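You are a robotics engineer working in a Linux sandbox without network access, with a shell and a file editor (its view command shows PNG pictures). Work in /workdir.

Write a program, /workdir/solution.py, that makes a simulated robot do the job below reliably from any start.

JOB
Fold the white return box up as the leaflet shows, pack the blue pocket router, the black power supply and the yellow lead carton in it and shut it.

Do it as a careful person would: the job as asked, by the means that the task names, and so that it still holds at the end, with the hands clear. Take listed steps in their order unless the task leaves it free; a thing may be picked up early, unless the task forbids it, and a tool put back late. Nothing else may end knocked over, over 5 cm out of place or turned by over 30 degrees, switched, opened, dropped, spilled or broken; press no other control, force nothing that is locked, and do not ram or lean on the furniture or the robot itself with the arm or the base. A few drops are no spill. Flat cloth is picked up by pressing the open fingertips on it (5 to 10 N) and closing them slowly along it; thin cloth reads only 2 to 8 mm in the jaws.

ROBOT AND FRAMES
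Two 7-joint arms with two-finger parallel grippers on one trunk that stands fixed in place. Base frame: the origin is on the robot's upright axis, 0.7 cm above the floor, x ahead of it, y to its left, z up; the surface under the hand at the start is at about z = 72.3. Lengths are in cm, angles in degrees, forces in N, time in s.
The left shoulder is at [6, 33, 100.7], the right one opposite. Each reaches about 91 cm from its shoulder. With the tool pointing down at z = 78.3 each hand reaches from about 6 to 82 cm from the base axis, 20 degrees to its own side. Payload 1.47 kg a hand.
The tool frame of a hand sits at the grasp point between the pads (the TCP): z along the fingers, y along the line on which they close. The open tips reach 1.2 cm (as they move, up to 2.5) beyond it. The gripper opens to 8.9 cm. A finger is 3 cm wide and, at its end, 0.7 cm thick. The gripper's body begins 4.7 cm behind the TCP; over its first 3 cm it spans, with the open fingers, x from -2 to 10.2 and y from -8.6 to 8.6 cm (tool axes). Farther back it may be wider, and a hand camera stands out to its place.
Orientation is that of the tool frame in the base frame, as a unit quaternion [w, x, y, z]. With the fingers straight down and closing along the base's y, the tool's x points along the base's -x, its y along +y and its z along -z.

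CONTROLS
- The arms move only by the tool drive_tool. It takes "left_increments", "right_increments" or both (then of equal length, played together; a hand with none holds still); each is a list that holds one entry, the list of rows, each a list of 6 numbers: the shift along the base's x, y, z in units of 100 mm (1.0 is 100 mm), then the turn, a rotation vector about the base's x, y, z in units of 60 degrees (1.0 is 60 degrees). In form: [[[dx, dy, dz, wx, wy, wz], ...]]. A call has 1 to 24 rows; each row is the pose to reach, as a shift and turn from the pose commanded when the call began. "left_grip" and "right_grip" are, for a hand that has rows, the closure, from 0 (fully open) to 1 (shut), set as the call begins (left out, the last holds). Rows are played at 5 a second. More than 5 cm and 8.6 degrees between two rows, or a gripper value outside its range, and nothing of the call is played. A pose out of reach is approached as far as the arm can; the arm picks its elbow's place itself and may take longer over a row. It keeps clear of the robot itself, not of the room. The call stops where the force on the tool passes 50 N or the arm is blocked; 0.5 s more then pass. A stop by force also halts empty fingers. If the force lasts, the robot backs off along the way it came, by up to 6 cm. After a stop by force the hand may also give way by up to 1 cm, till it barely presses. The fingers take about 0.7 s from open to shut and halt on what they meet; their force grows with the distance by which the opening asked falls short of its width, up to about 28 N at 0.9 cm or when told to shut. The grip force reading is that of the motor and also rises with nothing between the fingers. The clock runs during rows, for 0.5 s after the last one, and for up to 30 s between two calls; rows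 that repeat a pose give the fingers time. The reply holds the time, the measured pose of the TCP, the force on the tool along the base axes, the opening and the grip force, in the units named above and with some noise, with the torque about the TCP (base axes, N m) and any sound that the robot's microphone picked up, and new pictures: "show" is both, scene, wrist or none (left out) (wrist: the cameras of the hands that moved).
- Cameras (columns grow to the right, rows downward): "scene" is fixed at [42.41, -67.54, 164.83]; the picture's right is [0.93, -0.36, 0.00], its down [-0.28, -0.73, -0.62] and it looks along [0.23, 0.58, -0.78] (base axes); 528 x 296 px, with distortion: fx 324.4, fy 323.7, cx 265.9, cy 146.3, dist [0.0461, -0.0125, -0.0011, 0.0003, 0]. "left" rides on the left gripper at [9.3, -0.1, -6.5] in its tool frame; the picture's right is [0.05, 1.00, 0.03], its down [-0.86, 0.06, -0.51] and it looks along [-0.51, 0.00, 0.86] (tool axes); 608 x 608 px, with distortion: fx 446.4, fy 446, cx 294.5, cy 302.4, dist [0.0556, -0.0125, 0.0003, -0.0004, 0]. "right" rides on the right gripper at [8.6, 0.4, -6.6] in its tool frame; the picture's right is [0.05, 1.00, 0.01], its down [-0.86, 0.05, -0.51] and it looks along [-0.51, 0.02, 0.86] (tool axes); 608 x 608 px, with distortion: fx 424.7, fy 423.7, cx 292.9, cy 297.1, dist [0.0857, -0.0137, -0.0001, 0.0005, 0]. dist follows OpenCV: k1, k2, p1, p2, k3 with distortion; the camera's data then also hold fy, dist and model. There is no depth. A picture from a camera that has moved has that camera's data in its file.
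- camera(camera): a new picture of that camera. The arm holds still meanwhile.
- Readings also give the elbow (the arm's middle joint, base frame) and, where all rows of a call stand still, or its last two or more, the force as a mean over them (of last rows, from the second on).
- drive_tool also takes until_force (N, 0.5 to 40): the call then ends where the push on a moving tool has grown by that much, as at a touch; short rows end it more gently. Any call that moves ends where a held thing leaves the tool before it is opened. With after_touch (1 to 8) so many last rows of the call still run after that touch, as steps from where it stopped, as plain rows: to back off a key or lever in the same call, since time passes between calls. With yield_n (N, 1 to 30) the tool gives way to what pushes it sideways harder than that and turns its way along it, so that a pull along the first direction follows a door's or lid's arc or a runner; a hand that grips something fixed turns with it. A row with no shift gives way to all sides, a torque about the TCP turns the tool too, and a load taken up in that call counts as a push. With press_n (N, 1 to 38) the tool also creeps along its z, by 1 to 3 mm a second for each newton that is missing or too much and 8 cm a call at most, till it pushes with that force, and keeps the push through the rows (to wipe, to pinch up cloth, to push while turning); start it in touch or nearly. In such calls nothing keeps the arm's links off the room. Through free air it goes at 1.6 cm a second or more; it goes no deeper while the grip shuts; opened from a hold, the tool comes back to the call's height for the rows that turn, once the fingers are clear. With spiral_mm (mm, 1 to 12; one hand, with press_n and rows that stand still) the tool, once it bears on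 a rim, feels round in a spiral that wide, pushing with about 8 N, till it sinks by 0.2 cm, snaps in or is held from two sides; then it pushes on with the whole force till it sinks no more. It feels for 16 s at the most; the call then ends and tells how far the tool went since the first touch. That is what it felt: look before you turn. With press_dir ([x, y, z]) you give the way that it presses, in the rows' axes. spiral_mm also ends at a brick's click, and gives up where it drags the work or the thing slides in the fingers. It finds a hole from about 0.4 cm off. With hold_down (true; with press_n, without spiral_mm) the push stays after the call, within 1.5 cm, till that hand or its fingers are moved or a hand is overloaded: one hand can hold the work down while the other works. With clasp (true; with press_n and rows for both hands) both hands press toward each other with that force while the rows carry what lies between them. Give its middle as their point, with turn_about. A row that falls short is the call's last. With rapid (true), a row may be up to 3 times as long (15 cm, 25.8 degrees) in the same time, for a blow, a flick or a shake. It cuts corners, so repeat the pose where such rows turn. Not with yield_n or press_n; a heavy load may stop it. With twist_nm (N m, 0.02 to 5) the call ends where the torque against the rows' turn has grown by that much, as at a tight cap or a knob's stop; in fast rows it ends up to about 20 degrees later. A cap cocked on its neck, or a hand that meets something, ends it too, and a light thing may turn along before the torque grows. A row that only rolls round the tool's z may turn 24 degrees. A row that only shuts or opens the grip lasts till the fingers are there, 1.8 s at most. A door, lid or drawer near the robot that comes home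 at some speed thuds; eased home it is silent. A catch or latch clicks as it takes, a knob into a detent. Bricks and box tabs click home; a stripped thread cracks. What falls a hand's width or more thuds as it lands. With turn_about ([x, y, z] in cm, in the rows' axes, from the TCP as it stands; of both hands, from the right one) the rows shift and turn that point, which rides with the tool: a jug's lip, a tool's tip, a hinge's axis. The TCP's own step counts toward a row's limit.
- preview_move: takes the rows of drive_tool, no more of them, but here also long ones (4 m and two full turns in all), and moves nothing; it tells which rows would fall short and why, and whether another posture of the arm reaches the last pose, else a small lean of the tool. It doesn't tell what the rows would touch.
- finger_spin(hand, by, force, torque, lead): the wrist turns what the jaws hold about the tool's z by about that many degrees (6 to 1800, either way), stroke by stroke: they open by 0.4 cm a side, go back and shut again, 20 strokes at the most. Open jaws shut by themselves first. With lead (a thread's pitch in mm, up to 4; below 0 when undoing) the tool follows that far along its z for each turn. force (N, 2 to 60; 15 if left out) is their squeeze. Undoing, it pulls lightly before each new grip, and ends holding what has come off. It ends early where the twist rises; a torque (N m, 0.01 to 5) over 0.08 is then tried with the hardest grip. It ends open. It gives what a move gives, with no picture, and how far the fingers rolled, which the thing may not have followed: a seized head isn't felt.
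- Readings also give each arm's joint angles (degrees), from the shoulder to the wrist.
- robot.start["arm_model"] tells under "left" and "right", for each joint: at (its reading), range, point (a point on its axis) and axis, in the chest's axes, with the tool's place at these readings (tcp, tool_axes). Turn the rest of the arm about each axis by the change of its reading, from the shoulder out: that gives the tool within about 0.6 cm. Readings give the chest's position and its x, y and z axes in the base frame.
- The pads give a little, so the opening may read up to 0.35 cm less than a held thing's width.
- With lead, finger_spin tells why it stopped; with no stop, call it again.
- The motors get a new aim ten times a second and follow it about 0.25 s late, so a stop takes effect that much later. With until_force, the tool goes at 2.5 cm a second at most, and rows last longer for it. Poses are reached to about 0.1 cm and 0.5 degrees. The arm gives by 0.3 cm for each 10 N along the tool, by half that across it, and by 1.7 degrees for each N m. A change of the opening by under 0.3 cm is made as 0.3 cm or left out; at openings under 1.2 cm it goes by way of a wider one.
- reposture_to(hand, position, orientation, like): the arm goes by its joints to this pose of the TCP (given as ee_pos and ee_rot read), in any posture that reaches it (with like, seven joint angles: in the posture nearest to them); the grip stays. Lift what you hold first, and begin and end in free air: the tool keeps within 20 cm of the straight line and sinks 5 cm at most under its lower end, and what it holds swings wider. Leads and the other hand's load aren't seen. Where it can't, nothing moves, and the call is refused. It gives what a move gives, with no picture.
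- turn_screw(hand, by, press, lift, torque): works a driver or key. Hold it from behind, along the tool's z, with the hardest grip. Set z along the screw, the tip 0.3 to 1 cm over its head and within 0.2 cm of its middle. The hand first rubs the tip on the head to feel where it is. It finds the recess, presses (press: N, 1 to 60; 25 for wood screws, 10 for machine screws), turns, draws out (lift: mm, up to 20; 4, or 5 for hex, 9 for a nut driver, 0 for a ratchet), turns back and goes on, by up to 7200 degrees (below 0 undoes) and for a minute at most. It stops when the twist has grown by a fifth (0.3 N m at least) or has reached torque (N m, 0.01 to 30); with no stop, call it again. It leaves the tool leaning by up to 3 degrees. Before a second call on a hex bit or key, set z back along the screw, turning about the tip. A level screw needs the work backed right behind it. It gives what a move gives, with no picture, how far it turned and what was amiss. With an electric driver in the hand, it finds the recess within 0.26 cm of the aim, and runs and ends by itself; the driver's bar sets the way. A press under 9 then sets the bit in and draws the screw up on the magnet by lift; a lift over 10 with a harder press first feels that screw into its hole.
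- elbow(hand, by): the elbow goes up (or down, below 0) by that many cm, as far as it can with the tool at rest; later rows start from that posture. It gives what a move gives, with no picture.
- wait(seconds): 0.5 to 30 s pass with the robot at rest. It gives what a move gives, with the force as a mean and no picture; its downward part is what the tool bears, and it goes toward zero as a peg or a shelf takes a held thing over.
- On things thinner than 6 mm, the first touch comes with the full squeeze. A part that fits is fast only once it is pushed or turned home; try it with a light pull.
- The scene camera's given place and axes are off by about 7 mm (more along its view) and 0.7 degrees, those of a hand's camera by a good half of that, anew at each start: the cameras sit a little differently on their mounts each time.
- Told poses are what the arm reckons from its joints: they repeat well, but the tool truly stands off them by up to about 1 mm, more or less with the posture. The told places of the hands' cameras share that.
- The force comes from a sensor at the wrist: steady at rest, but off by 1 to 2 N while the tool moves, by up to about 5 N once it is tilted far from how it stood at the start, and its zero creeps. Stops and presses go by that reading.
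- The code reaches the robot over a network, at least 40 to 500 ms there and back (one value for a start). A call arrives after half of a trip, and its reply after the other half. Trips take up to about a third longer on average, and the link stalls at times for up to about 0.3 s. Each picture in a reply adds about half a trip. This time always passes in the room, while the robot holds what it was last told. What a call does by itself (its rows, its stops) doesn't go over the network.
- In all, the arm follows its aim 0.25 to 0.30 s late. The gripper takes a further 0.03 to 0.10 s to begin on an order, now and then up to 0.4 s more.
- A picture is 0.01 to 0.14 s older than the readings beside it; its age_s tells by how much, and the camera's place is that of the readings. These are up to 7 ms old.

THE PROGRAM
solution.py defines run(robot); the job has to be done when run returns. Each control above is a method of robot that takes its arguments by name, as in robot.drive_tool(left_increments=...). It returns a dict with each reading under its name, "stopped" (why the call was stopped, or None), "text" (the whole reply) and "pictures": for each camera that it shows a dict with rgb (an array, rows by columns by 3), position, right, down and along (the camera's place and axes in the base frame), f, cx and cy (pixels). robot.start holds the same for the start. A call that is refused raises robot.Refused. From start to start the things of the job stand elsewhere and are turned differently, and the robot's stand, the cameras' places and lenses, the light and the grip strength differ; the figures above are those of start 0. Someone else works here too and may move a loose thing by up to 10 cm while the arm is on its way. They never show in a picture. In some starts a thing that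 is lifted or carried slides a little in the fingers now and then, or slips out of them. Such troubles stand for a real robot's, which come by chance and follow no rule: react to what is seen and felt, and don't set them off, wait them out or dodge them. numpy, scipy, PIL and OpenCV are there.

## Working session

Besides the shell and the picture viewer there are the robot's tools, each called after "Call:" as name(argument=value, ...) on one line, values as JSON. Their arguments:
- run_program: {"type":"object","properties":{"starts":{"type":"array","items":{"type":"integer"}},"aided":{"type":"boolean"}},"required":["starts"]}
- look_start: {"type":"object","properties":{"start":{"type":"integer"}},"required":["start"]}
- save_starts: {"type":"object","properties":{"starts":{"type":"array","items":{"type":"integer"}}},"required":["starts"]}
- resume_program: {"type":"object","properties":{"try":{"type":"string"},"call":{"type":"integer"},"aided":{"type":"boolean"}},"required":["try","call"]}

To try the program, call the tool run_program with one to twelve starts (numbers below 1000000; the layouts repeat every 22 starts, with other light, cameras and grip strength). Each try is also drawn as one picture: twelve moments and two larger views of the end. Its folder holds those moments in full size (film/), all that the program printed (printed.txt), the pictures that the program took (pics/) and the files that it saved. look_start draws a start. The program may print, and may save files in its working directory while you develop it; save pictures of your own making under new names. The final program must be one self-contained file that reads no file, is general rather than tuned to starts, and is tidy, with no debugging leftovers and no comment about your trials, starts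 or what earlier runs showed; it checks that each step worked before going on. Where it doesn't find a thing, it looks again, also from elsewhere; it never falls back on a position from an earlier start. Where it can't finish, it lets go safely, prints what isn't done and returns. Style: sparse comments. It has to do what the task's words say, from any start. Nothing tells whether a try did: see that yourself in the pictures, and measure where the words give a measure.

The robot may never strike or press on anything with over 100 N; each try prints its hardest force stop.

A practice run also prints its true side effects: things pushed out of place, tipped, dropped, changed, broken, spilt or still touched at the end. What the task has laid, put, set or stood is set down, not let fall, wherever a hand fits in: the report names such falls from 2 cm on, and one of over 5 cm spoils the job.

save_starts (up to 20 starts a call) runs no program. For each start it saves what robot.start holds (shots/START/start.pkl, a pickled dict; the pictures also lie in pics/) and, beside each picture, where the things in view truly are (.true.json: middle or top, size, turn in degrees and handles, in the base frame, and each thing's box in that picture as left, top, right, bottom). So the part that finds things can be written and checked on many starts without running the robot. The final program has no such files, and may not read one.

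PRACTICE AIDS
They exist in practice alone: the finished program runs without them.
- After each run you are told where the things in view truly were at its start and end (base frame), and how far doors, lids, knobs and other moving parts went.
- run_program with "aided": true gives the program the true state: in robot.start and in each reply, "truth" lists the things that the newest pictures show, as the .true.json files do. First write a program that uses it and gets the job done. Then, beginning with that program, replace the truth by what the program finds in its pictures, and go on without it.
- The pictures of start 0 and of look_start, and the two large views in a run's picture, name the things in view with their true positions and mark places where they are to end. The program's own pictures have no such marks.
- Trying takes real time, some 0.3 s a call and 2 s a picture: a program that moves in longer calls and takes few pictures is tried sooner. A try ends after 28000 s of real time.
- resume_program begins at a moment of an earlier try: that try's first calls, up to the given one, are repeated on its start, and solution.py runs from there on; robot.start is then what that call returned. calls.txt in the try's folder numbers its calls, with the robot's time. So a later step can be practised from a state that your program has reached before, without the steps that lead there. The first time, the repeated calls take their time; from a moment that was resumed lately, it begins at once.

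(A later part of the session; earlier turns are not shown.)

View /workdir/runs/048_start7/film.png

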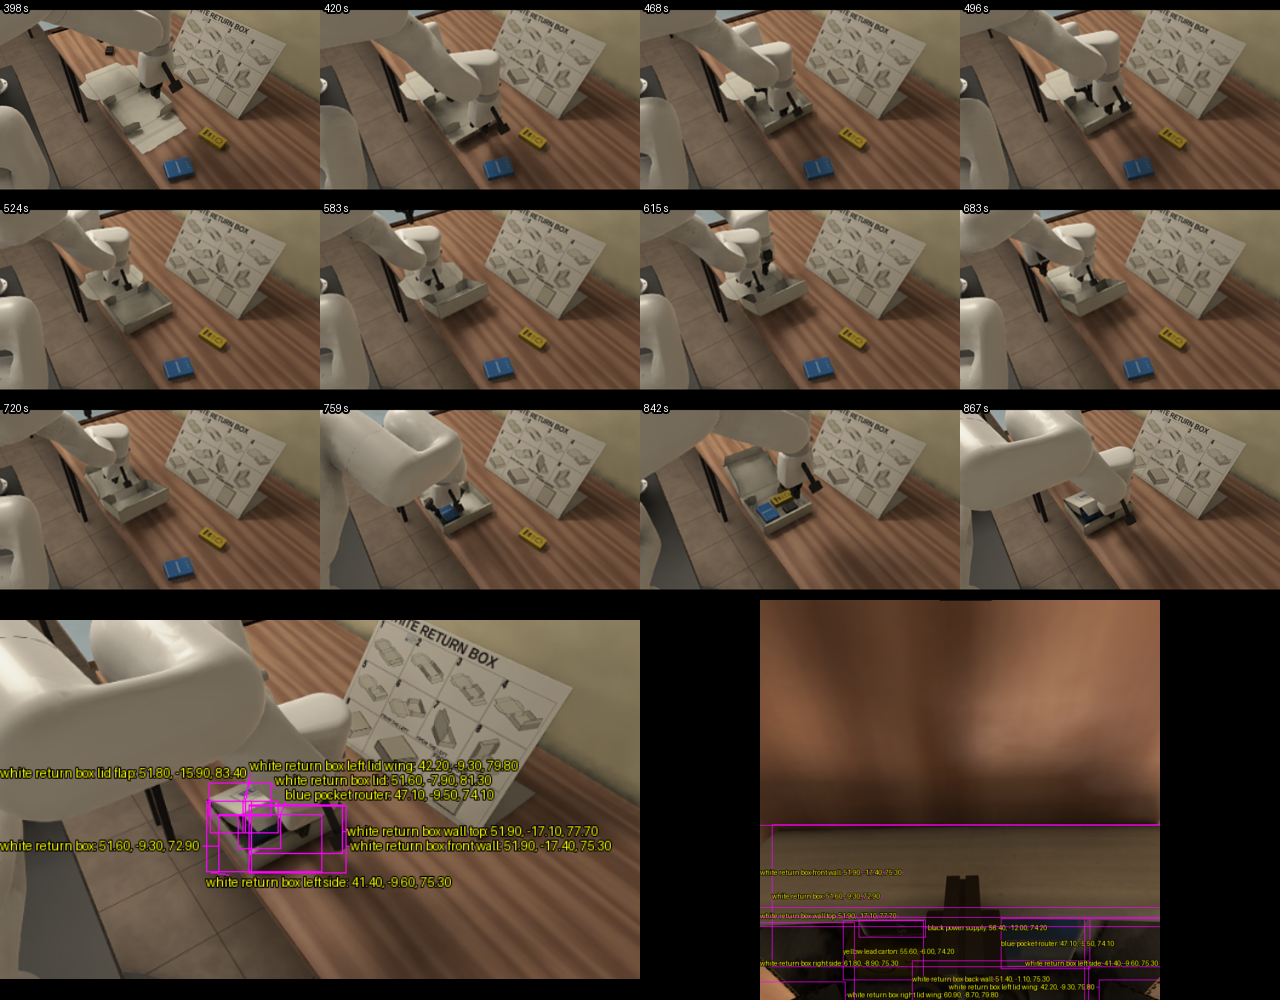

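```bash
cd /workdir && wc -l core.py vision.py job.py pack.py dev.py && cat core.py && cat B && cat L && cat dev.py
```

```text
  186 core.py
  361 vision.py
  455 job.py
  215 pack.py
   84 dev.py
 1301 total
"""Folds the return box, packs the three things into it and shuts the lid."""
from collections import namedtuple

import cv2
import numpy as np
from scipy.spatial.transform import Rotation

X, Y, Z = np.eye(3)
SIDE = {'left': 1, 'right': -1}
TIP = 2.43
END = np.array([0, 0, TIP])
JOINT_STIFFNESS = np.array([1570, 1200, 732, 740, 639, 788, 1e4]) * 100
MOST_GIVE = 2.8


class Failed(Exception):
    """A step did not work."""


def vec(*a):
    return np.array(a, float)


def norm(a):
    return float(np.linalg.norm(a))


def cs(deg):
    return np.cos(np.radians(deg)), np.sin(np.radians(deg))


def wrap(deg, period=360):
    return (deg + period / 2) % period - period / 2


def heading(d):
    return float(np.degrees(np.arctan2(d[1], d[0])))


def from_rotvec(w):
    return cv2.Rodrigues(np.array(w, float))[0]


def to_rotvec(R):
    return Rotation.from_matrix(R).as_rotvec()


def rot(axis, deg):
    return from_rotvec(np.radians(deg) * np.asarray(axis))


def down(camera, toward=0, lean=0):
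    """Fingers down, the camera at one azimuth and the hand leaning toward another."""
    return rot(rot(Z, toward) @ Y, lean) @ rot(Z, camera) @ np.diag([1., -1, -1])


def split_turn(R):
    """The camera's azimuth and the lean, as a rotation vector."""
    camera = heading((R[0, 0] - R[1, 1], R[1, 0] + R[0, 1]))
    return camera, to_rotvec(R @ down(camera).T)


class Arm:
    def __init__(self, model, chest):
        self.at = np.array(model['at'])
        self.points = np.array(model['point']) + chest
        self.axes = np.array(model['axis'])
        self.tcp = np.array(model['tcp']) + chest
        self.shoulder = self.points[0]

    def chain(self, angles):
        R, t, points, axes = np.eye(3), np.zeros(3), [], []
        for p, a, turn in zip(self.points, self.axes, angles - self.at):
            p, a = R @ p + t, R @ a
            points.append(p)
            axes.append(a)
            Q = rot(a, turn)
            R, t = Q @ R, Q @ (t - p) + p
        return R @ self.tcp + t, np.array(points), np.array(axes)

    def roll(self, pose):
        """The arm's bearing, and the camera's azimuth within the wrist's range about it."""
        bearing = heading(pose[0] - self.shoulder)
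        return bearing, bearing + wrap(split_turn(pose[1])[0] - bearing)

    def spare_reach(self, pose):
        p, z = pose[0] - self.shoulder, pose[1][:, 2]
        out = p - z * (p @ z)
        return 64.9 - norm(p - 24.7 * z - 7.6 * out / norm(out))


class Hands:
    """Both arms, in the base frame. A pose is the TCP's position and its rotation matrix."""

    def __init__(self, robot):
        self.robot = robot
        self.last = robot.start
        chest = np.array(self.last['chest position'])
        self.arm = {h: Arm(self.last['arm_model'][h], chest) for h in SIDE}
        self.aim = {h: self.pose(h) for h in SIDE}
        self.zero = {h: np.zeros(3) for h in SIDE}
        self.heard = ''

    def pose(self, h):
        w, x, y, z = self.last[h + '_ee_rot']
        return vec(*self.last[h + '_ee_pos']), Rotation.from_quat([x, y, z, w]).as_matrix()

    def force(self, h):
        return vec(*self.last.get(h + '_mean force', self.last[h + '_contact_force'])) - self.zero[h]

    def tare(self, h):
        self.zero[h] = self.zero[h] + self.force(h)

    def opening(self, h):
        return self.last[h + '_gripper_width']

    def pressing(self, h, pose, force):
        """The aim at which the springy arm stands at this pose and exerts this force."""
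        tcp, points, axes = self.arm[h].chain(np.array(self.last[h + '_joint angles']))
        z = pose[1][:, 2]
        give = np.cross(axes, tcp + TIP * z - points) @ force / JOINT_STIFFNESS
        shift = np.cross(axes, tcp - points).T @ give + .021 * force + .011 * z * (z @ force)
        share = MOST_GIVE / max(norm(shift), MOST_GIVE)
        return pose[0] + share * shift, from_rotvec(share * axes.T @ give) @ pose[1]

    def between(self, h, a, b, n):
        az0, az1 = self.arm[h].roll(a)[1], self.arm[h].roll(b)[1]
        lean0, lean1 = split_turn(a[1])[1], split_turn(b[1])[1]
        return [(a[0] + t * (b[0] - a[0]), from_rotvec(lean0 + t * (lean1 - lean0)) @ down(az0 + t * (az1 - az0)))
                for t in np.arange(1, n + 1) / n]

    def rows_needed(self, h, a, b, step):
        turn = abs(self.arm[h].roll(a)[1] - self.arm[h].roll(b)[1])
        turn += np.degrees(norm(split_turn(a[1])[1] - split_turn(b[1])[1]))
        return int(np.ceil(max(norm(b[0] - a[0]) / step, turn / 8, 1)))

    def move(self, goals, step=4., rest=0, grip=None, **options):
        """Drives each hand through its poses. Tells whether an asked-for touch ended the move."""
        paths = {h: [self.aim[h]] for h in goals}
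        for poses in zip(*goals.values()):
            n = max(self.rows_needed(h, paths[h][-1], pose, step) for h, pose in zip(goals, poses))
            for h, pose in zip(goals, poses):
                paths[h] += self.between(h, paths[h][-1], pose, n)
        paths = {h: path[1:] + path[-1:] * rest for h, path in paths.items()}
        total = len(next(iter(paths.values())))
        for rows in np.array_split(np.arange(total), -(-total // 24)):
            call = dict(options)
            for h, path in paths.items():
                p, R = self.aim[h]
                call[h + '_increments'] = [[np.r_[(path[i][0] - p) / 10, np.degrees(to_rotvec(path[i][1] @ R.T)) / 60].tolist()
                                            for i in rows]]
                if grip is not None:
                    call[h + '_grip'] = float(np.clip(grip, 0, 1))
            self.note(self.robot.drive_tool(**call))
            self.aim.update({h: path[rows[-1]] for h, path in paths.items()})
            trouble = self.last['stopped'] or ('out of reach' in self.last['text'] and 'a pose was out of reach')
            if trouble:
                self.aim = {h: self.pose(h) for h in SIDE}
                if 'until_force' in options and self.last['stopped']:
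                    return True
                raise Failed(trouble)
        return False

    def note(self, reply):
        self.last = reply
        self.heard += str(reply.get('heard') or '')

    def wait(self, seconds):
        self.note(self.robot.wait(seconds=seconds))

    def elbow_up(self, h, pose):
        """Goes to a pose in free air in the plain posture with the elbow up."""
        bearing, camera = self.arm[h].roll(pose)
        sign = np.sign(self.arm[h].axes[0][2])
        like = vec(sign * bearing, 10, 0, 90, 0, 80, sign * (bearing - camera))
        x, y, z, w = Rotation.from_matrix(pose[1]).as_quat().tolist()
        try:
            self.note(self.robot.reposture_to(hand=h, position=pose[0].tolist(), orientation=[w, x, y, z], like=like.tolist()))
            self.aim[h] = self.pose(h)
        except self.robot.Refused:
            self.move({h: [pose]})

    def picture(self, camera):
        return self.robot.camera(camera=camera)['pictures'][camera]


#!/usr/bin/env python3
"./B = final; ./B dev = with tracing; ./B RUNDIRPREFIX N 'code' = resume after the look at call N"
import sys,glob,pickle
a=sys.argv[1:]
s='\n\n'.join(open(f'/workdir/{n}.py').read() for n in ('core','vision','job','pack'))
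if a: s+='\n\n'+open('/workdir/dev.py').read()
if len(a)>1:
    d=glob.glob(f'/workdir/runs/{a[0]}*')[0]; L={l['n']:l for l in pickle.load(open(d+'/looks.pkl','rb'))}
    s+=f"\nBLOB={L[int(a[1])]['state']!r}\ndef resumed(job):\n"+''.join('    '+l+'\n' for l in a[2].split('\n'))
compile(s,'s','exec'); open('/workdir/solution.py','w').write(s)
#!/bin/bash
# ./L [runprefix] [file]
cd /workdir; p=${1:-$(ls runs | tail -1 | cut -c1-3)}
for d in runs/$p*; do echo "## $d $(tail -1 $d/calls.txt | cut -c1-40)"; cat $d/${2:-log.txt} | sed "s/'//g; s/array//g; s/  */ /g; s/\[ /[/g; s/ \]/]/g; s/\([ [-]\)0\./\1./g"; done
import pickle, sys, traceback, base64, zlib
np.set_printoptions(precision=2,suppress=True,linewidth=200)
_LOG={}; _S=dict(n=0,T={},looks=[],job=None)
def log(*a,f='log.txt'):
    if f not in _LOG: _LOG[f]=open(f,'w')
    print(*a,file=_LOG[f],flush=True)
def tr(r): return {t['name'].replace('white return box ',''):t for t in r.get('truth',[])}
TN={'front':'front wall','top':'wall top','inner':'inner wall','back':'back wall','lid':'lid','flap':'lid flap'}
def tname(job,n):
    if isinstance(n,str): return TN.get(n)
    return ('right ' if n[1]*SIDE[job.rear]>0 else 'left ')+{'wing':'lid wing'}.get(n[0],n[0])
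def short(n): return n if isinstance(n,str) else n[0].replace('front ','f').replace('back ','b')+'+-'[n[1]<0]
class Spy:
    def __init__(s,robot): s.r=robot; s.start=robot.start; s.Refused=robot.Refused
    def __getattr__(s,k):
        def call(**a):
            r=getattr(s.r,k)(**a); _S['n']+=1; job=_S['job']
            if k=='camera': _S['T'].update(tr(r)); return r
            fr=[f for f in traceback.extract_stack() if f.name not in ('call','move','go','go_both','wait','traced')][-1]
            t=f"{_S['n']} {fr.name}:{fr.lineno}"
            if job is not None and job.rear:
                old=job.hands.last; job.hands.last=r
                for h,c in ((job.fore,'F'),(job.rear,'B')):
                    if h+'_increments' in a:
                        t+=f" {c}{job.at(h)}{np.round(job.felt(h),1)}"
                        if h+'_grip' in a or r[h+'_gripper_width']>.2: t+=f" g{a.get(h+'_grip',-1):.2f} w{r[h+'_gripper_width']} {r[h+'_gripper_force']}"
                job.hands.last=old
            ex={q:str(v)[:100] for q,v in r.items() if v is not None and q!='t' and not q.startswith(('left_','right_','chest','text','truth','pictures','left joints','right joints','stops so far','stopped '))}
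            log(t,ex or '',f='calls.log')
            if ex and 'as was asked' not in str(ex): log('  !',t,ex)
            return r
        return call
def state(job):
    return base64.b64encode(zlib.compress(pickle.dumps(dict(n=_S['n'],box=dict(job.box),held=job.held and (job.held[0],tuple(job.held[1])),aim=job.hands.aim,zero=job.hands.zero,
        things=[{k:v for k,v in vars(t).items() if k in('at','yaw','size')} for t in job.things],model=_S['model'],**{k:getattr(job,k) for k in ('mounts','edge','fore','rear','white','room')})))).decode()
def report(job,tag):
    T=_S['T']; b=job.box; t=f"{_S['n']} {tag} t{job.hands.last['t']:.0f} q{getattr(job,'share',0):.2f} ({b['x']:.1f},{b['y']:.1f},{b['yaw']:.1f})"
    if 'back wall' in T:
        t+=f" err{-b.from_base(np.array(T['back wall']['pivot']))+(0,8.15,.15)}"
        for n in ('front wall',):
            if n in T: t+=f"{-b.from_base(np.array(T[n]['pivot']))[0]:.2f}"
    old=_S.setdefault('old',{})
    for n in PANELS:
        tv=T.get(tname(job,n),{}).get('now'); v=(round(b[n]),None if tv is None else round(tv)); o=old.get(n,(0,0))
        if abs(v[0]-o[0])>2 or (v[1] is not None and abs(v[1]-(o[1] or 0))>2): t+=f" {short(n)} {v[0]}"+('' if tv is None else f'/{v[1]}'); old[n]=v
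    log(t)
def peek(job,tag='',cam=None):
    _S['T']={}; job.hands.picture(cam or job.fore); T=_S['T']; old=_S.setdefault('pk',{}); t=f"{_S['n']} {tag} "+' '.join(f"{job.at(h)}{np.round(job.felt(h))}" for h in (job.fore,job.rear))
    for n in PANELS:
        v=T.get(tname(job,n),{}).get('now')
        if v is not None and abs(v-old.get(n,job.box[n]))>1.5: old[n]=v; t+=f" {short(n)} {v:.0f}"
    log(t)
def trace(cls,name,after):
    f=getattr(cls,name)
    def traced(self,*a,**k):
        if name in('look',): _S['T']={}; before=dict(self.box)
        r=f(self,*a,**k); after(self,r,*a,**k)
        if name=='look':
            _S['looks'].append(dict(n=_S['n'],before=before,args=(a,k),after=dict(self.box),T=_S['T'],state=state(self),poses={h:(self.hands.pose(h),self.hands.opening(h)) for h in SIDE}))
            pickle.dump(_S['looks'],open('looks.pkl','wb'))
        return r
    setattr(cls,name,traced)
def after_notice(job,r,thing,views,around=None,**k):
    t=_S['T'].get(thing.name); s=f"  {_S['n']} {thing.name[:5]} {r}"
    if r: s+=f" {thing.at[:2]} {thing.yaw:.0f} {thing.size}"
    if t and r: s+=f" err{(thing.at-t['centre'])[:2]} {wrap(thing.yaw-t['yaw']-90*(t['size'][1]>t['size'][0]),180):.0f}"
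    elif t: s+=f" true {t['centre']}"
    log(s,f='log.txt' if not r or len(views)!=2 else 'calls.log')
trace(Bench,'look',lambda job,r,*a,**k:report(job,[f.name for f in traceback.extract_stack() if f.name not in('traced','<lambda>')][-1]))
trace(Folder,'survey',lambda job,r:(report(job,'survey'),log('edge',job.edge[0],round(heading(job.edge[1]),1))))
trace(Packer,'notice',after_notice)
trace(Packer,'__init__',lambda job,r,robot:_S.update(job=job,model=robot.start['arm_model']))
def restore(robot,blob):
    d=pickle.loads(zlib.decompress(base64.b64decode(blob))); robot.start['arm_model']=d.pop('model'); robot.start.setdefault('chest position',[0,0,100.7])
    robot.start={**robot.start,**robot.r.wait(seconds=.5)}
    job=Packer(robot); _S['n']=d.pop('n')+1; job.box=Box(d.pop('box')); h=d.pop('held'); job.held=h and (h[0],Way(*h[1])); job.hands.aim=d.pop('aim'); job.hands.zero=d.pop('zero')
    for t,v in zip(job.things,d.pop('things')): vars(t).update(v)
    vars(job).update(d); return job
_run=run
def run(robot):
    try:
        if 'BLOB' in globals(): resumed(restore(Spy(robot),BLOB))
        else: _run(Spy(robot))
    except Exception: log(traceback.format_exc()[-700:])
```

```bash
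cd /workdir && cat job.py
```

```text
Way = namedtuple('Way', 'point turn contact force', defaults=(END, None))
CAMERA_EDGE, BACK_EDGE = END + 1.5 * X, END - 1.5 * X
CARD = .3
PLACE = {'x': 2, 'y': 2, 'yaw': 5}


def arc(hinge, out, angle, radius, turn, contact, inward=0, onward=0):
    """A finger on the underside of a panel that stands at this angle, pushing toward its hinge and round it."""
    c, s = cs(angle)
    along, normal = c * out + s * Z, c * Z - s * out
    return Way(hinge + radius * along - CARD / 2 * normal, turn, contact, onward * normal - inward * along)


def on_inner_wall(front, angle, radius, turn, contact, inward=0, onward=0):
    (c, s), (c2, s2) = cs(front), cs(front + min(90, .75 * angle))
    hinge = PANELS['front'][1] + 4.7 * vec(0, -c, s) + .7 * vec(0, -c2, s2)
    return arc(hinge, -Y, front + angle, radius, turn, contact, inward, onward)


def angles(name, low, high, step=5):
    return [{name: angle} for angle in range(low, high + 1, step)]


def on_lid(back, angle, radius, turn, onward=0):
    (c, s), (c2, s2) = cs(back), cs(back + angle)
    normal = vec(0, -s2, c2)
    hinge = PANELS['back'][1] + 4.7 * vec(0, c, s) - (abs(normal @ turn) @ (1.5, .47, 0)) * normal
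    return arc(hinge, Y, back + angle, radius, turn, END, 0, onward)


class Bench:
    """Looks and moves in the box's frame. The fore hand works at the front wall, the rear hand at the lid."""

    def __init__(self, robot):
        self.hands = Hands(robot)
        self.mounts = {h: np.zeros(6) for h in SIDE}
        self.box = self.edge = self.fore = self.rear = self.held = None
        self.white = {}

    def view(self, h, picture=None):
        return View(h, picture or self.hands.picture(h), self.mounts[h], self.hands.pose(h), self.hands.opening(h))

    def pose(self, h, way):
        axes = self.box.frame()[1]
        flip = np.diag([1, SIDE[self.rear], 1])
        turn = axes @ way.turn @ flip
        pose = self.box.to_base(way.point) - turn @ flip @ way.contact, turn
        return pose if way.force is None else self.hands.pressing(h, pose, axes @ way.force)

    def at(self, h, contact=END):
        position, turn = self.hands.pose(h)
        return self.box.from_base(position + turn @ (contact * (1, SIDE[self.rear], 1)))

    def felt(self, h):
        return self.hands.force(h) @ self.box.frame()[1]

    def go(self, h, *ways, **options):
        """Moves one hand; the other, if it holds the box, braces against the push."""
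        goals = {h: [self.pose(h, way) for way in ways]}
        if self.held and self.held[0] != h:
            other, hold = self.held
            pushes = [0 if way.force is None else .7 * way.force * (1, 1, 0) for way in ways]
            goals[other] = [self.pose(other, hold._replace(force=hold.force - push)) for push in pushes]
        return self.hands.move(goals, **options)

    def go_both(self, fore, rear, **options):
        return self.hands.move({h: [self.pose(h, way) for way in ways] for h, ways in ((self.fore, fore), (self.rear, rear))},
                               **options)

    def rise(self, h, height, step=2.5):
        position, turn = self.hands.aim[h]
        short = self.box['z'] + height - (position + turn @ END)[2]
        if short > 0:
            self.hands.move({h: [(position + short * Z, turn)]}, step=step)

    def outward(self, h, lean=0):
        azimuth = 90 if h == self.rear else -90
        return down(azimuth, azimuth, lean)

    def hold(self, h, u, v, force=32, lean=25, start=9):
        way = Way(vec(u, v, CARD), self.outward(h, lean), CAMERA_EDGE)
        self.go(h, *[way._replace(point=(u, v, z)) for z in (start, 1.2)], step=2.5, rest=2)
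        self.hands.tare(h)
        self.held = h, way._replace(force=-force * Z)
        self.go(h, way, self.held[1], step=.4, rest=2)
        if self.felt(h)[2] < force / 3:
            raise Failed('the holding hand does not feel the box')

    def release(self, height=9):
        if self.held:
            (h, way), self.held = self.held, None
            self.go(h, way._replace(force=None), step=.5)
            self.rise(h, height, 1.5)

    def look(self, options=({},)):
        """Measures the box anew, starting from the likeliest of these crease angles."""
        height = 17 if self.box['back'] < 10 else 22
        spots = {self.fore: (0, -12, 17), self.rear: (0, 27, height)}
        free = [h for h in SIDE if not (self.held and self.held[0] == h)]
        for h in free:
            self.rise(h, spots[h][2] - 6)
        self.hands.move({h: [self.pose(h, Way(spots[h], self.outward(h)))] for h in free}, rest=2)
        views = [self.view(h) for h in SIDE]
        old = self.box
        box = likeliest(fit_box(old, views, PLACE, (2., 1.2, .6))[0], views, options)
        creases = {name: 12 for name in PANELS if box[name]}
        self.box, share = fit_box(box, views, {**PLACE, **creases}, (.8, .5, .35, .25))
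        self.share = share
        if self.held:
            h, way = self.held
            self.held = h, way._replace(point=self.box.from_base(old.to_base(way.point)),
                                        turn=self.box.frame()[1].T @ old.frame()[1] @ way.turn)
        return views


class Folder(Bench):
    def survey(self):
        """Finds the blank and the table's edge, and trues the cameras up on the blank."""
        hands = self.hands
        views = [self.view(h, hands.last['pictures'][h]) for h in SIDE]
        for h, s in SIDE.items():
            hands.elbow_up(h, (vec(55, 38 * s, 113), down(90 * s, -90 * s, 12)))
        hands.move({h: [hands.aim[h]] for h in SIDE}, grip=1, rest=3)
        views += [self.view(h) for h in SIDE]
        loose = {'x': 3, 'y': 3, 'z': 1, 'yaw': 5}
        box = fit_box(search_blank(views, 73), views, loose, calibrate=True)[0]
        middle = np.minimum(box.to_base(8 * Y), (56, 99, 99))
        for ahead, aside, height, camera in ((0, 18, 20, 90), (6, 14, 22, 10)):
            hands.move({h: [(middle + vec(ahead, aside * s, height), down(camera * s))] for h, s in SIDE.items()}, rest=2)
            views += [self.view(h) for h in SIDE]
        self.box, share = fit_box(box, views, loose, calibrate=True)
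        if share < .5:
            raise Failed('the flat box was not found')
        self.rear, self.fore = ('left', 'right') if cs(self.box['yaw'])[1] > 0 else ('right', 'left')
        self.edge = find_table_edge(views[2:], self.box['z'])
        hands.move({h: [(middle + vec(0, 20 * s, 20), down(90 * s))] for h, s in SIDE.items()})
        self.feel_height()
        self.box = fit_box(self.box, views, PLACE, (.6, .4, .25), calibrate=True)[0]
        self.edge = find_table_edge(views[2:], self.box['z'])
        self.white = {h: np.median(np.concatenate([card_colour(view, self.box) for view in views if view.name == h]), 0)
                      for h in SIDE}
        return views

    def depth(self, point):
        return (point - self.edge[0]) @ self.edge[1]

    def spare(self, h, point):
        return self.hands.arm[h].spare_reach((point + END, down(0)))

    def feel_height(self):
        h = self.fore
        point = max((self.box.to_base((u, v, CARD)) for u in (-6, 0) for v in (-6, 0, 6)),
                    key=lambda p: min(self.spare(h, p), self.depth(p)))
        turn = down(90 * SIDE[h])
        self.hands.move({h: [(point + END + z * Z, turn) for z in (8, 1.8)]}, rest=2)
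        if not self.hands.move({h: [(point + END - 1.8 * Z, turn)]}, step=.15, until_force=3):
            raise Failed('the flat box was not felt')
        touch = self.hands.pose(h)[0]
        self.hands.move({h: [(touch + .6 * Z, turn)]}, rest=2)
        self.hands.tare(h)
        self.hands.move({h: [(touch, turn), self.hands.pressing(h, (touch, turn), -7 * Z)]}, step=.3, rest=2)
        self.box['z'] = self.hands.pose(h)[0][2] - TIP - CARD + .02
        self.rise(h, 8)

    def working_place(self):
        """Square to the table's edge and within reach, the near flaps either over the edge or well clear of it."""
        corner, inward = self.edge
        side = SIDE[self.rear]
        now = self.depth(self.box.to_base(0 * Z))
        depths = [min(now + .5, 20)] if now > 16 and corner[0] < 33 else np.arange(11, 5.9, -.5)
        for depth in depths:
            x, y, z = corner + depth * inward + (-9 * side - depth * inward[1]) * np.cross(Z, inward)
            box = Box(x=x, y=y, z=z, yaw=heading(inward) + 90 * side)
            if min(self.spare(h, box.to_base(p)) for h, p in ((self.fore, (16, 0, 0)), (self.rear, (14, 12, 0)))) > 1.2:
                break
        return box

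    def drag_path(self, goal, steps=8):
        middle, end = self.box.to_base(7 * Y), goal.to_base(7 * Y)
        path = []
        for t in np.linspace(0, 1, steps + 1):
            yaw = self.box['yaw'] + t * wrap(goal['yaw'] - self.box['yaw'])
            x, y, _ = middle + t * (end - middle) - 7 * rot(Z, yaw) @ X
            path.append(self.box.changed({'x': x, 'y': y, 'yaw': yaw}))
        return path

    def drag(self, goal):
        """Slides the flat blank under two fingertips."""
        path = self.drag_path(goal)
        tracks = {}
        for h, vs in ((self.fore, range(-15, 1, 3)), (self.rear, range(29, 16, -3))):
            def merit(spot):
                points = [box.to_base(spot) for box in path]
                return min(4, *[min(self.spare(h, p), self.depth(p) - 1) for p in points]) + .03 * abs(spot[1] - 7) - .01 * abs(spot[0])
            spot = max(((u, v, CARD) for u in (-6, -3, 0, 3, 6) for v in vs), key=merit)
            turn = down(90 * SIDE[h], 90 * SIDE[h], 5)
            tracks[h] = [(box.to_base(spot) - turn @ CAMERA_EDGE, turn) for box in path]
        self.hands.move({h: [(track[0][0] + z * Z, track[0][1]) for z in (8, 1)] for h, track in tracks.items()})
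        self.hands.move({h: [self.hands.pressing(h, track[0], -8 * Z)] for h, track in tracks.items()}, step=.4, rest=1)
        self.hands.move({h: [self.hands.pressing(h, b, 2.8 * (b[0] - a[0]) / (norm(b[0] - a[0]) + .01) - 8 * Z)
                             for a, b in zip(track, track[1:])] for h, track in tracks.items()}, step=.8, rest=2)
        self.hands.move({h: [(self.hands.pose(h)[0] + 2 * Z, track[-1][1])] for h, track in tracks.items()}, step=1)
        self.box = goal

    def catch_edge(self, h, edge, out, turn, contact):
        """Sets a fingertip on the table beside a cut edge and slides it against that edge. Tells where it is."""
        def way(point, force=None):
            return Way(point, turn, contact, force)

        self.go(h, way(edge + .8 * out + 8 * Z), way(edge + .8 * out + Z), rest=2)
        self.hands.tare(h)
        for z in (-.2, -.4, -.6):
            self.go(h, way(edge + .8 * out + z * Z), step=.4, rest=2)
            if self.felt(h)[2] > 3 or self.at(h, contact)[2] < -.25:
                break
        on_table = self.felt(h)[2] > 3
        edge = edge + .1 * out + self.at(h, contact)[2] * Z
        for _ in range(4):
            glide, push = self.pose(h, way(edge, (-2 * Z - out) * on_table)), self.pose(h, way(edge, -2 * Z * on_table - 6 * out))
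            push[0][2] = min(glide[0][2], push[0][2])
            self.hands.move({h: [glide, push]}, step=.3, rest=2)
            edge = edge + out * ((self.at(h, contact) - edge) @ out)
            if self.felt(h) @ out > .55 * self.felt(h)[2] + 2:
                break
        self.go(h, way(edge, -6 * out - 7 * Z * on_table), step=.3, rest=2)
        return edge + out * ((self.at(h, contact) - edge) @ out)

    def prise(self, h, hinge, out, length, turn, contact, top=35, inward=19, onward=6):
        """Lifts a flat panel by friction on its cut edge, until it stays a little off the table."""
        edge = hinge * (1, 1, 0) + length * out
        hinge = hinge + self.catch_edge(h, edge, out, turn, contact) - edge
        self.go(h, *[arc(hinge, out, a, length, turn, contact, min(inward, 9 + .7 * a), onward * min(1, a / 17))
                     for a in (0, 2, 4, 6, 9, 12, 15, *range(20, top + 1, 5))], rest=2)
        self.go(h, arc(hinge, out, top - 15, length, turn, contact, 8), arc(hinge, out, top - 18, length + .6, turn, contact), step=.4)
        return hinge * (1, 1, 0) + CARD / 2 * Z

    def fold(self, h, name, hinge, length, turn, contact, top, push, dwell=0):
        """Folds a side, wing or flap far enough over for it to spring back to where it belongs."""
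        out, start = PANELS[name][2], self.box[name]
        ramp = 0
        if start < 7 and self.depth(self.box.to_base(hinge + length * out)) < -1.2:
            start, ramp = -2, 22
        elif start < 7:
            hinge, start = self.prise(h, hinge, out, length, rot(np.cross(out, Z), 1) @ turn, contact), 9
        else:
            start = min(max(start - 4, 9), 80)

        def on_edge(a, gap=0, inward=0, onward=0):
            lean = rot(np.cross(Z, out), np.interp(a, (30, 70), (ramp, 0)))
            return arc(hinge + gap * out, out, a, length, lean @ turn, contact - (.5 if ramp else .6) * Z, inward, onward)

        entry = on_edge(start, .7 if start == 9 else 1.6)
        if self.at(h)[2] > 5:
            self.go(h, entry._replace(point=entry.point * (1, 1, 0) + 9 * Z))
        self.go(h, entry, step=2, rest=2)
        self.hands.tare(h)
        self.go(h, *[on_edge(a, 0, 7 - .06 * a, min(4, .2 * (a - start))) for a in (start, *np.arange(start + 5, 88, 10), 90)],
                step=1, rest=2)
        over = [arc(hinge, out, a, length - .75, turn, contact, 0, 3) for a in np.arange(100, top, 10)]
        self.go(h, *over, arc(hinge, out, top, length - .8, turn, contact, 0, push), rest=2)
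        if dwell:
            self.hands.wait(dwell)
        self.go(h, *[arc(hinge, out, a, length - .5, turn, contact) for a in np.arange(top - 15, 85, -15)],
                arc(hinge, out, 80, length + .3, turn, contact), arc(hinge, out, 85, length + 4, turn, contact))

    def fold_side(self, s):
        name = 'side', s
        for attempt in range(5):
            if self.box[name] > 81:
                return
            self.hold(self.rear, -3 * s, 3)
            self.fold(self.fore, name, PANELS[name][1], 4.7, down(-90), END + .47 * s * Y, 150 + 3 * attempt, 8 + 2 * attempt, 18)
            self.release()
            self.box.update({name: 86, ('front ear', s): -11, ('back ear', s): -11})
            self.look(angles(name, 0, 110))
        raise Failed('a side does not stay up')

    def fold_ear(self, end, s):
        name = end + ' ear', s
        _, hinge, out, _ = PANELS[name]
        h = self.fore if end == 'front' else self.rear

        def way(a, z=.9, gap=0):
            c, sine = cs(a)
            along, normal = c * out - s * sine * X, s * c * X + sine * out
            turn = down(heading(out) + np.clip(wrap(heading(normal) - heading(out)), -48, 48))
            reach = max(abs(normal @ turn) @ (1.5, .47, 0), abs(normal @ turn) @ (.85, 1.25, 0))
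            return Way(vec(10.15 * s, hinge[1], z) + 4 * along + (reach + CARD / 2 + gap) * normal, turn)

        for attempt in range(4):
            if self.box[name] > 72:
                return
            start = max(self.box[name] - 10, 0)
            self.go(h, way(start, 9, 2.3), way(start, 5.5, 2.3))
            self.go(h, way(start, .9, 2.3), step=1.2)
            self.go(h, *[way(a) for a in (*np.arange(start, 155, 12), 158 + 3 * attempt)], step=1.5, rest=2 + 15 * attempt)
            self.go(h, way(135), way(115), way(95), way(75), way(65), way(65, 9))
            self.box[name] = 84
            self.look(angles(name, -15, 125))
        raise Failed('an ear does not stay in')

    def fold_ears(self):
        for end, h, v in (('front', self.rear, 5.5), ('back', self.fore, -5)):
            self.hold(h, 0, v, 25)
            for s in (1, -1):
                self.fold_ear(end, s)
            self.release()
        self.look()

    def raise_front(self):
        h, turn = self.fore, down(-90)
        if self.box['front'] > 30:
            leaning, contact = down(-90, -90, 30), BACK_EDGE - Z
            ways = [arc(PANELS['front'][1], -Y, a, 4.85, leaning, contact, 0, 2) for a in range(42, 91, 6)]
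            self.go(h, *[Way(ways[0].point + (0, -1.5, z), leaning, contact) for z in (7, 0)], step=2)
            self.go(h, *ways, Way((0, -8.3, 4.9), leaning, BACK_EDGE, 2 * Y), Way((0, -7.8, 5.7), leaning, BACK_EDGE, 2 * Y),
                    Way((0, -7.9, 5.55), leaning, END, vec(0, 3, -5)), Way((0, -7.8, 5.3), down(-90, -90, 10), END, vec(0, 2, -14)), step=.5)
            return
        front, bend = self.box['front'], self.box['top'] + self.box['inner']
        leaning, contact = down(-90, -90, 12), BACK_EDGE - Z
        entry = on_inner_wall(front, bend, 4.55, leaning, contact)
        self.go(h, *[entry._replace(point=entry.point + (0, -1.2, z)) for z in (7, 0)], step=2)
        steps = [(front, bend, 12, 3, 0), (3, 28, 12, 3, 1), (10, 38, 12, 3, 2), (20, 48, 9, 2, 2), (30, 48, 6, 2, 2), (40, 48, 3, 2, 2)]
        self.go(h, *[on_inner_wall(a, b, 4.55, down(-90, -90, lean), contact, inward, onward)
                     for a, b, lean, inward, onward in steps if 2 * a + b >= 2 * front + bend], step=.6)
        self.go(h, *[on_inner_wall(a, 50, 3.55, turn, BACK_EDGE, 0, 2) for a in (50, 60, 70, 80, 86)], rest=2)
        self.go(h, *[on_inner_wall(89, a, radius, turn, BACK_EDGE, 0, push) for a, radius, push in
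                     ((50, 2.5, 3), (50, 1.4, 4), (60, 1.2, 7), (70, 1.2, 9), (80, 1.2, 10), (90, 1.2, 10))], step=.3)

    def tuck_inner_wall(self):
        """Its tabs scrape over the floor of the box, so the finger lifts as it pushes."""
        h, turn = self.fore, down(-90, 90, 1)
        bend = 85 + .85 * self.box['inner']
        self.go(h, on_inner_wall(90, bend, 0, turn, CAMERA_EDGE),
                *[on_inner_wall(90, max(a, bend), radius, turn, CAMERA_EDGE, 0, 4) for a, radius in
                  ((0, 2), (105, 2.6), (120, 3.4), (135, 3.6), (145, 3.8), (153, 4.2))], step=.5)
        peek(self)
        for push in (14, 19, 23):
            self.go(h, Way((0, -5.4, .9), turn, CAMERA_EDGE), Way((0, -5.4, .36), turn, CAMERA_EDGE, -4 * Y), step=.3, rest=2)
            for z in (.36, .42, .5, .58, .66, .8, 1., 1.2):
                self.go(h, Way((0, self.at(h, CAMERA_EDGE)[1] - .1, z), turn, CAMERA_EDGE, push * vec(0, -1, .35)), step=.3, rest=2)
                peek(self)
                if self.at(h, CAMERA_EDGE)[1] < -7.2:
                    return

    def fold_front(self):
        """Raises the front wall, rolls its top and inner wall over the ears and clicks the tabs home."""
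        h, turn = self.fore, down(-90)
        home = {'front': 90, 'top': 92, 'inner': 87, **{(name, s): 90 for name in ('side', 'front ear') for s in (1, -1)}}
        for _ in range(2):
            self.hold(self.rear, 0, 6.5, 30, 25)
            if 2 * self.box['front'] + self.box['top'] + self.box['inner'] < 17:
                self.prise(h, PANELS['top'][1], -Y, 5.22, turn, BACK_EDGE, 60, 14, 4)
                self.release()
                self.look(angles('top', 0, 40))
                continue
            self.raise_front()
            peek(self,'raised')
            self.hands.heard = ''
            self.go(h, Way((0, -7.75, 5), turn, END, -20 * Z), step=.3, rest=3)
            peek(self,'pressed')
            self.tuck_inner_wall()
            self.go(h, *[Way(p, turn) for p in ((0, -3, 2), (0, -1, 6), (0, -1, 9), (0, -7.8, 9), (0, -7.8, 5.8))], step=2)
            peek(self)
            self.go(h, Way((0, -7.8, 5.05), turn, END, -22 * Z), step=.3, rest=3)
            firm = self.felt(h)[2] > 14
            self.go(h, Way((0, -7.8, 6), turn), step=.6)
            self.release()
            if firm and 'click' in self.hands.heard:
                self.box.update(home)
                self.look()
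                return
            self.look([{'front': a, 'top': b, 'inner': c} for a in range(0, 70, 10) for b, c in ((20, 0), (30, 10), (50, 30), (35, 65))])
        raise Failed('the front wall does not click home')

    def raise_back(self):
        h, hinge = self.rear, PANELS['back'][1]
        for _ in range(4):
            if self.box['flap'] > 10:
                break
            self.hold(self.fore, 0, 17, lean=20, start=11)
            self.prise(h, PANELS['flap'][1], Y, 3.8, down(90, 90, -1), BACK_EDGE, 45)
            self.go(h, Way((0, 35, 6), down(90)))
            self.release(11)
            self.look(angles('flap', 0, 45))
        self.hold(self.fore, 0, -3, 15, 15)
        turn = down(90, 90, 5)
        self.go(h, Way((0, 32.8, 8), turn, BACK_EDGE), Way((0, 32.8, 2), turn, BACK_EDGE))
        self.go(h, Way((0, 32.6, .45), turn, BACK_EDGE), Way((0, 31.8, .45), turn, BACK_EDGE, -2 * Y), step=.4, rest=2)
        self.go(h, *[arc(hinge, Y, a, 23.6, down(90, 90, lean), BACK_EDGE - up * Z, inward, 1) for a, lean, up, inward in
                     ((3, 8, .6, 3), (5, 18, .6, 3), (8, 26, .6, 3), (11, 33, .8, 2), (14, 36, 1.4, 2), (18, 38, 2, 2),
                      (22, 35, 2.5, 2), *[(a, 30, 3, 2) for a in range(30, 60, 5)])], rest=2)
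        turn = down(90, 90, 30)
        self.go(h, *[on_lid(a, 10, 22 - .1 * a, turn, 1) for a in range(50, 93, 6)], rest=2)
        self.go(h, *[on_lid(a, 0, radius, turn) for a, radius in ((95, 14), (87, 14), (79, 14), (71, 14), (65, 22), (50, 23), (35, 24), (30, 27))])
        self.release()
        self.box.update({'back': 33, 'lid': 4})
        self.look(angles('back', 0, 60, 2))

    def fold_lid_edges(self):
        """Rocks the box back onto its lid, so that the wings and the flap can be folded on the table."""
        h, turn = self.rear, self.outward(self.fore, 20)
        self.go_both([Way((0, 8, 17), turn, CAMERA_EDGE), Way((-3, 18, 14), turn, CAMERA_EDGE)], [Way((0, 34, 22), down(90))] * 2)
        self.go(self.fore, Way((-3, 18, 1.2), turn, CAMERA_EDGE), step=1)
        self.box.update({'base': self.box['back'] - 3, 'back': 0, 'lid': 0})
        for s in (1, -1):
            name = 'wing', s
            self.hold(self.fore, -3 * s, 18, lean=20, start=1.2)
            self.look()
            for attempt in range(5):
                if self.box[name] > 88:
                    break
                self.fold(h, name, PANELS[name][1] + 22 * Y, 3.9, down(90), END - .47 * s * Y, 172, 5, 2 + 6 * attempt)
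                self.box[name] = 92
                self.look(angles(name, 0, 120))
            self.release(1.2)
        self.hold(self.fore, 0, 17, lean=20, start=1.2)
        self.look()
        self.fold(h, 'flap', PANELS['flap'][1], 3.8, down(90, 90, 1), BACK_EDGE, 125, 4)
        self.look(angles('flap', 0, 100))
        self.go(h, Way((0, 35, 24), down(90)))
        self.release(2)
        self.go(self.fore, Way((0, 12, 18), turn, CAMERA_EDGE), step=1.5)
        self.box.update({'back': self.box['base'] - 2, 'base': 0, 'lid': 2})
        self.look(angles('back', 10, 50, 2))

    def shut_lid(self):
        """The fore hand holds the front wall down and is the funnel that leads the flap in behind it."""
        def guard(lean):
            c, s = cs(.35 * lean)
            return Way(vec(0, -8.3, 5), down(-90, -90, lean), END - .2 * X, 20 * vec(0, s, -c))

        h, hinge = self.rear, PANELS['back'][1]
        loose = guard(30)._replace(force=None)
        self.go(self.fore, loose._replace(point=(0, -9, 10)), loose._replace(point=(0, -8.4, 5.6)))
        self.go(self.fore, loose, guard(30), step=.4, rest=2)
        turn, contact = down(90, 90, 33), BACK_EDGE - 2 * Z
        start = self.box['back'] + .76 * self.box['lid']
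        self.go(h, Way((0, 35, 24), turn), arc(hinge, Y, start, 27, turn, contact), arc(hinge, Y, start, 23, turn, contact))
        self.go(h, arc(hinge, Y, start, 20.15, turn, contact, 2), step=.5)
        self.go(h, *[arc(hinge, Y, a, 20.05, turn, contact, 2, 1) for a in np.arange(start, 58, 5)], rest=2)
        self.go(h, *[on_lid(a, 8, 13, turn, 1) for a in range(54, 91, 6)], rest=2)
        self.go(h, *[on_lid(90, a, 13 - .04 * a, turn, 1) for a in range(16, 53, 6)], rest=2)
        self.hands.tare(h)
        for a, lean in ((60, 30), (65, 30), (66, 20), (67, 12), (70, 6), (74, 6), (78, 6), (81, 6)):
            self.go_both([guard(lean)], [on_lid(90, a, 10.5, turn, 1)], step=1, rest=2)
            if norm(self.felt(h)) > 15:
                raise Failed('the lid jams')
        self.go(self.fore, *[Way(p, guard(6).turn) for p in ((0, -8.5, 5.4), (0, -11, 5.6), (0, -17, 10))], step=1)
        for a, push in ((86, 2), (90, 3), (92, 6)):
            self.go(h, on_lid(90, a, 10.5, turn, push), step=.4, rest=2)
        self.hands.wait(20)
        self.go(h, Way((0, -2, 10), turn), Way((0, 6, 16), turn), step=1)
        self.box.update({'back': 89, 'lid': 93, 'flap': 86})
        self.look(angles('lid', 40, 100, 3))
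```

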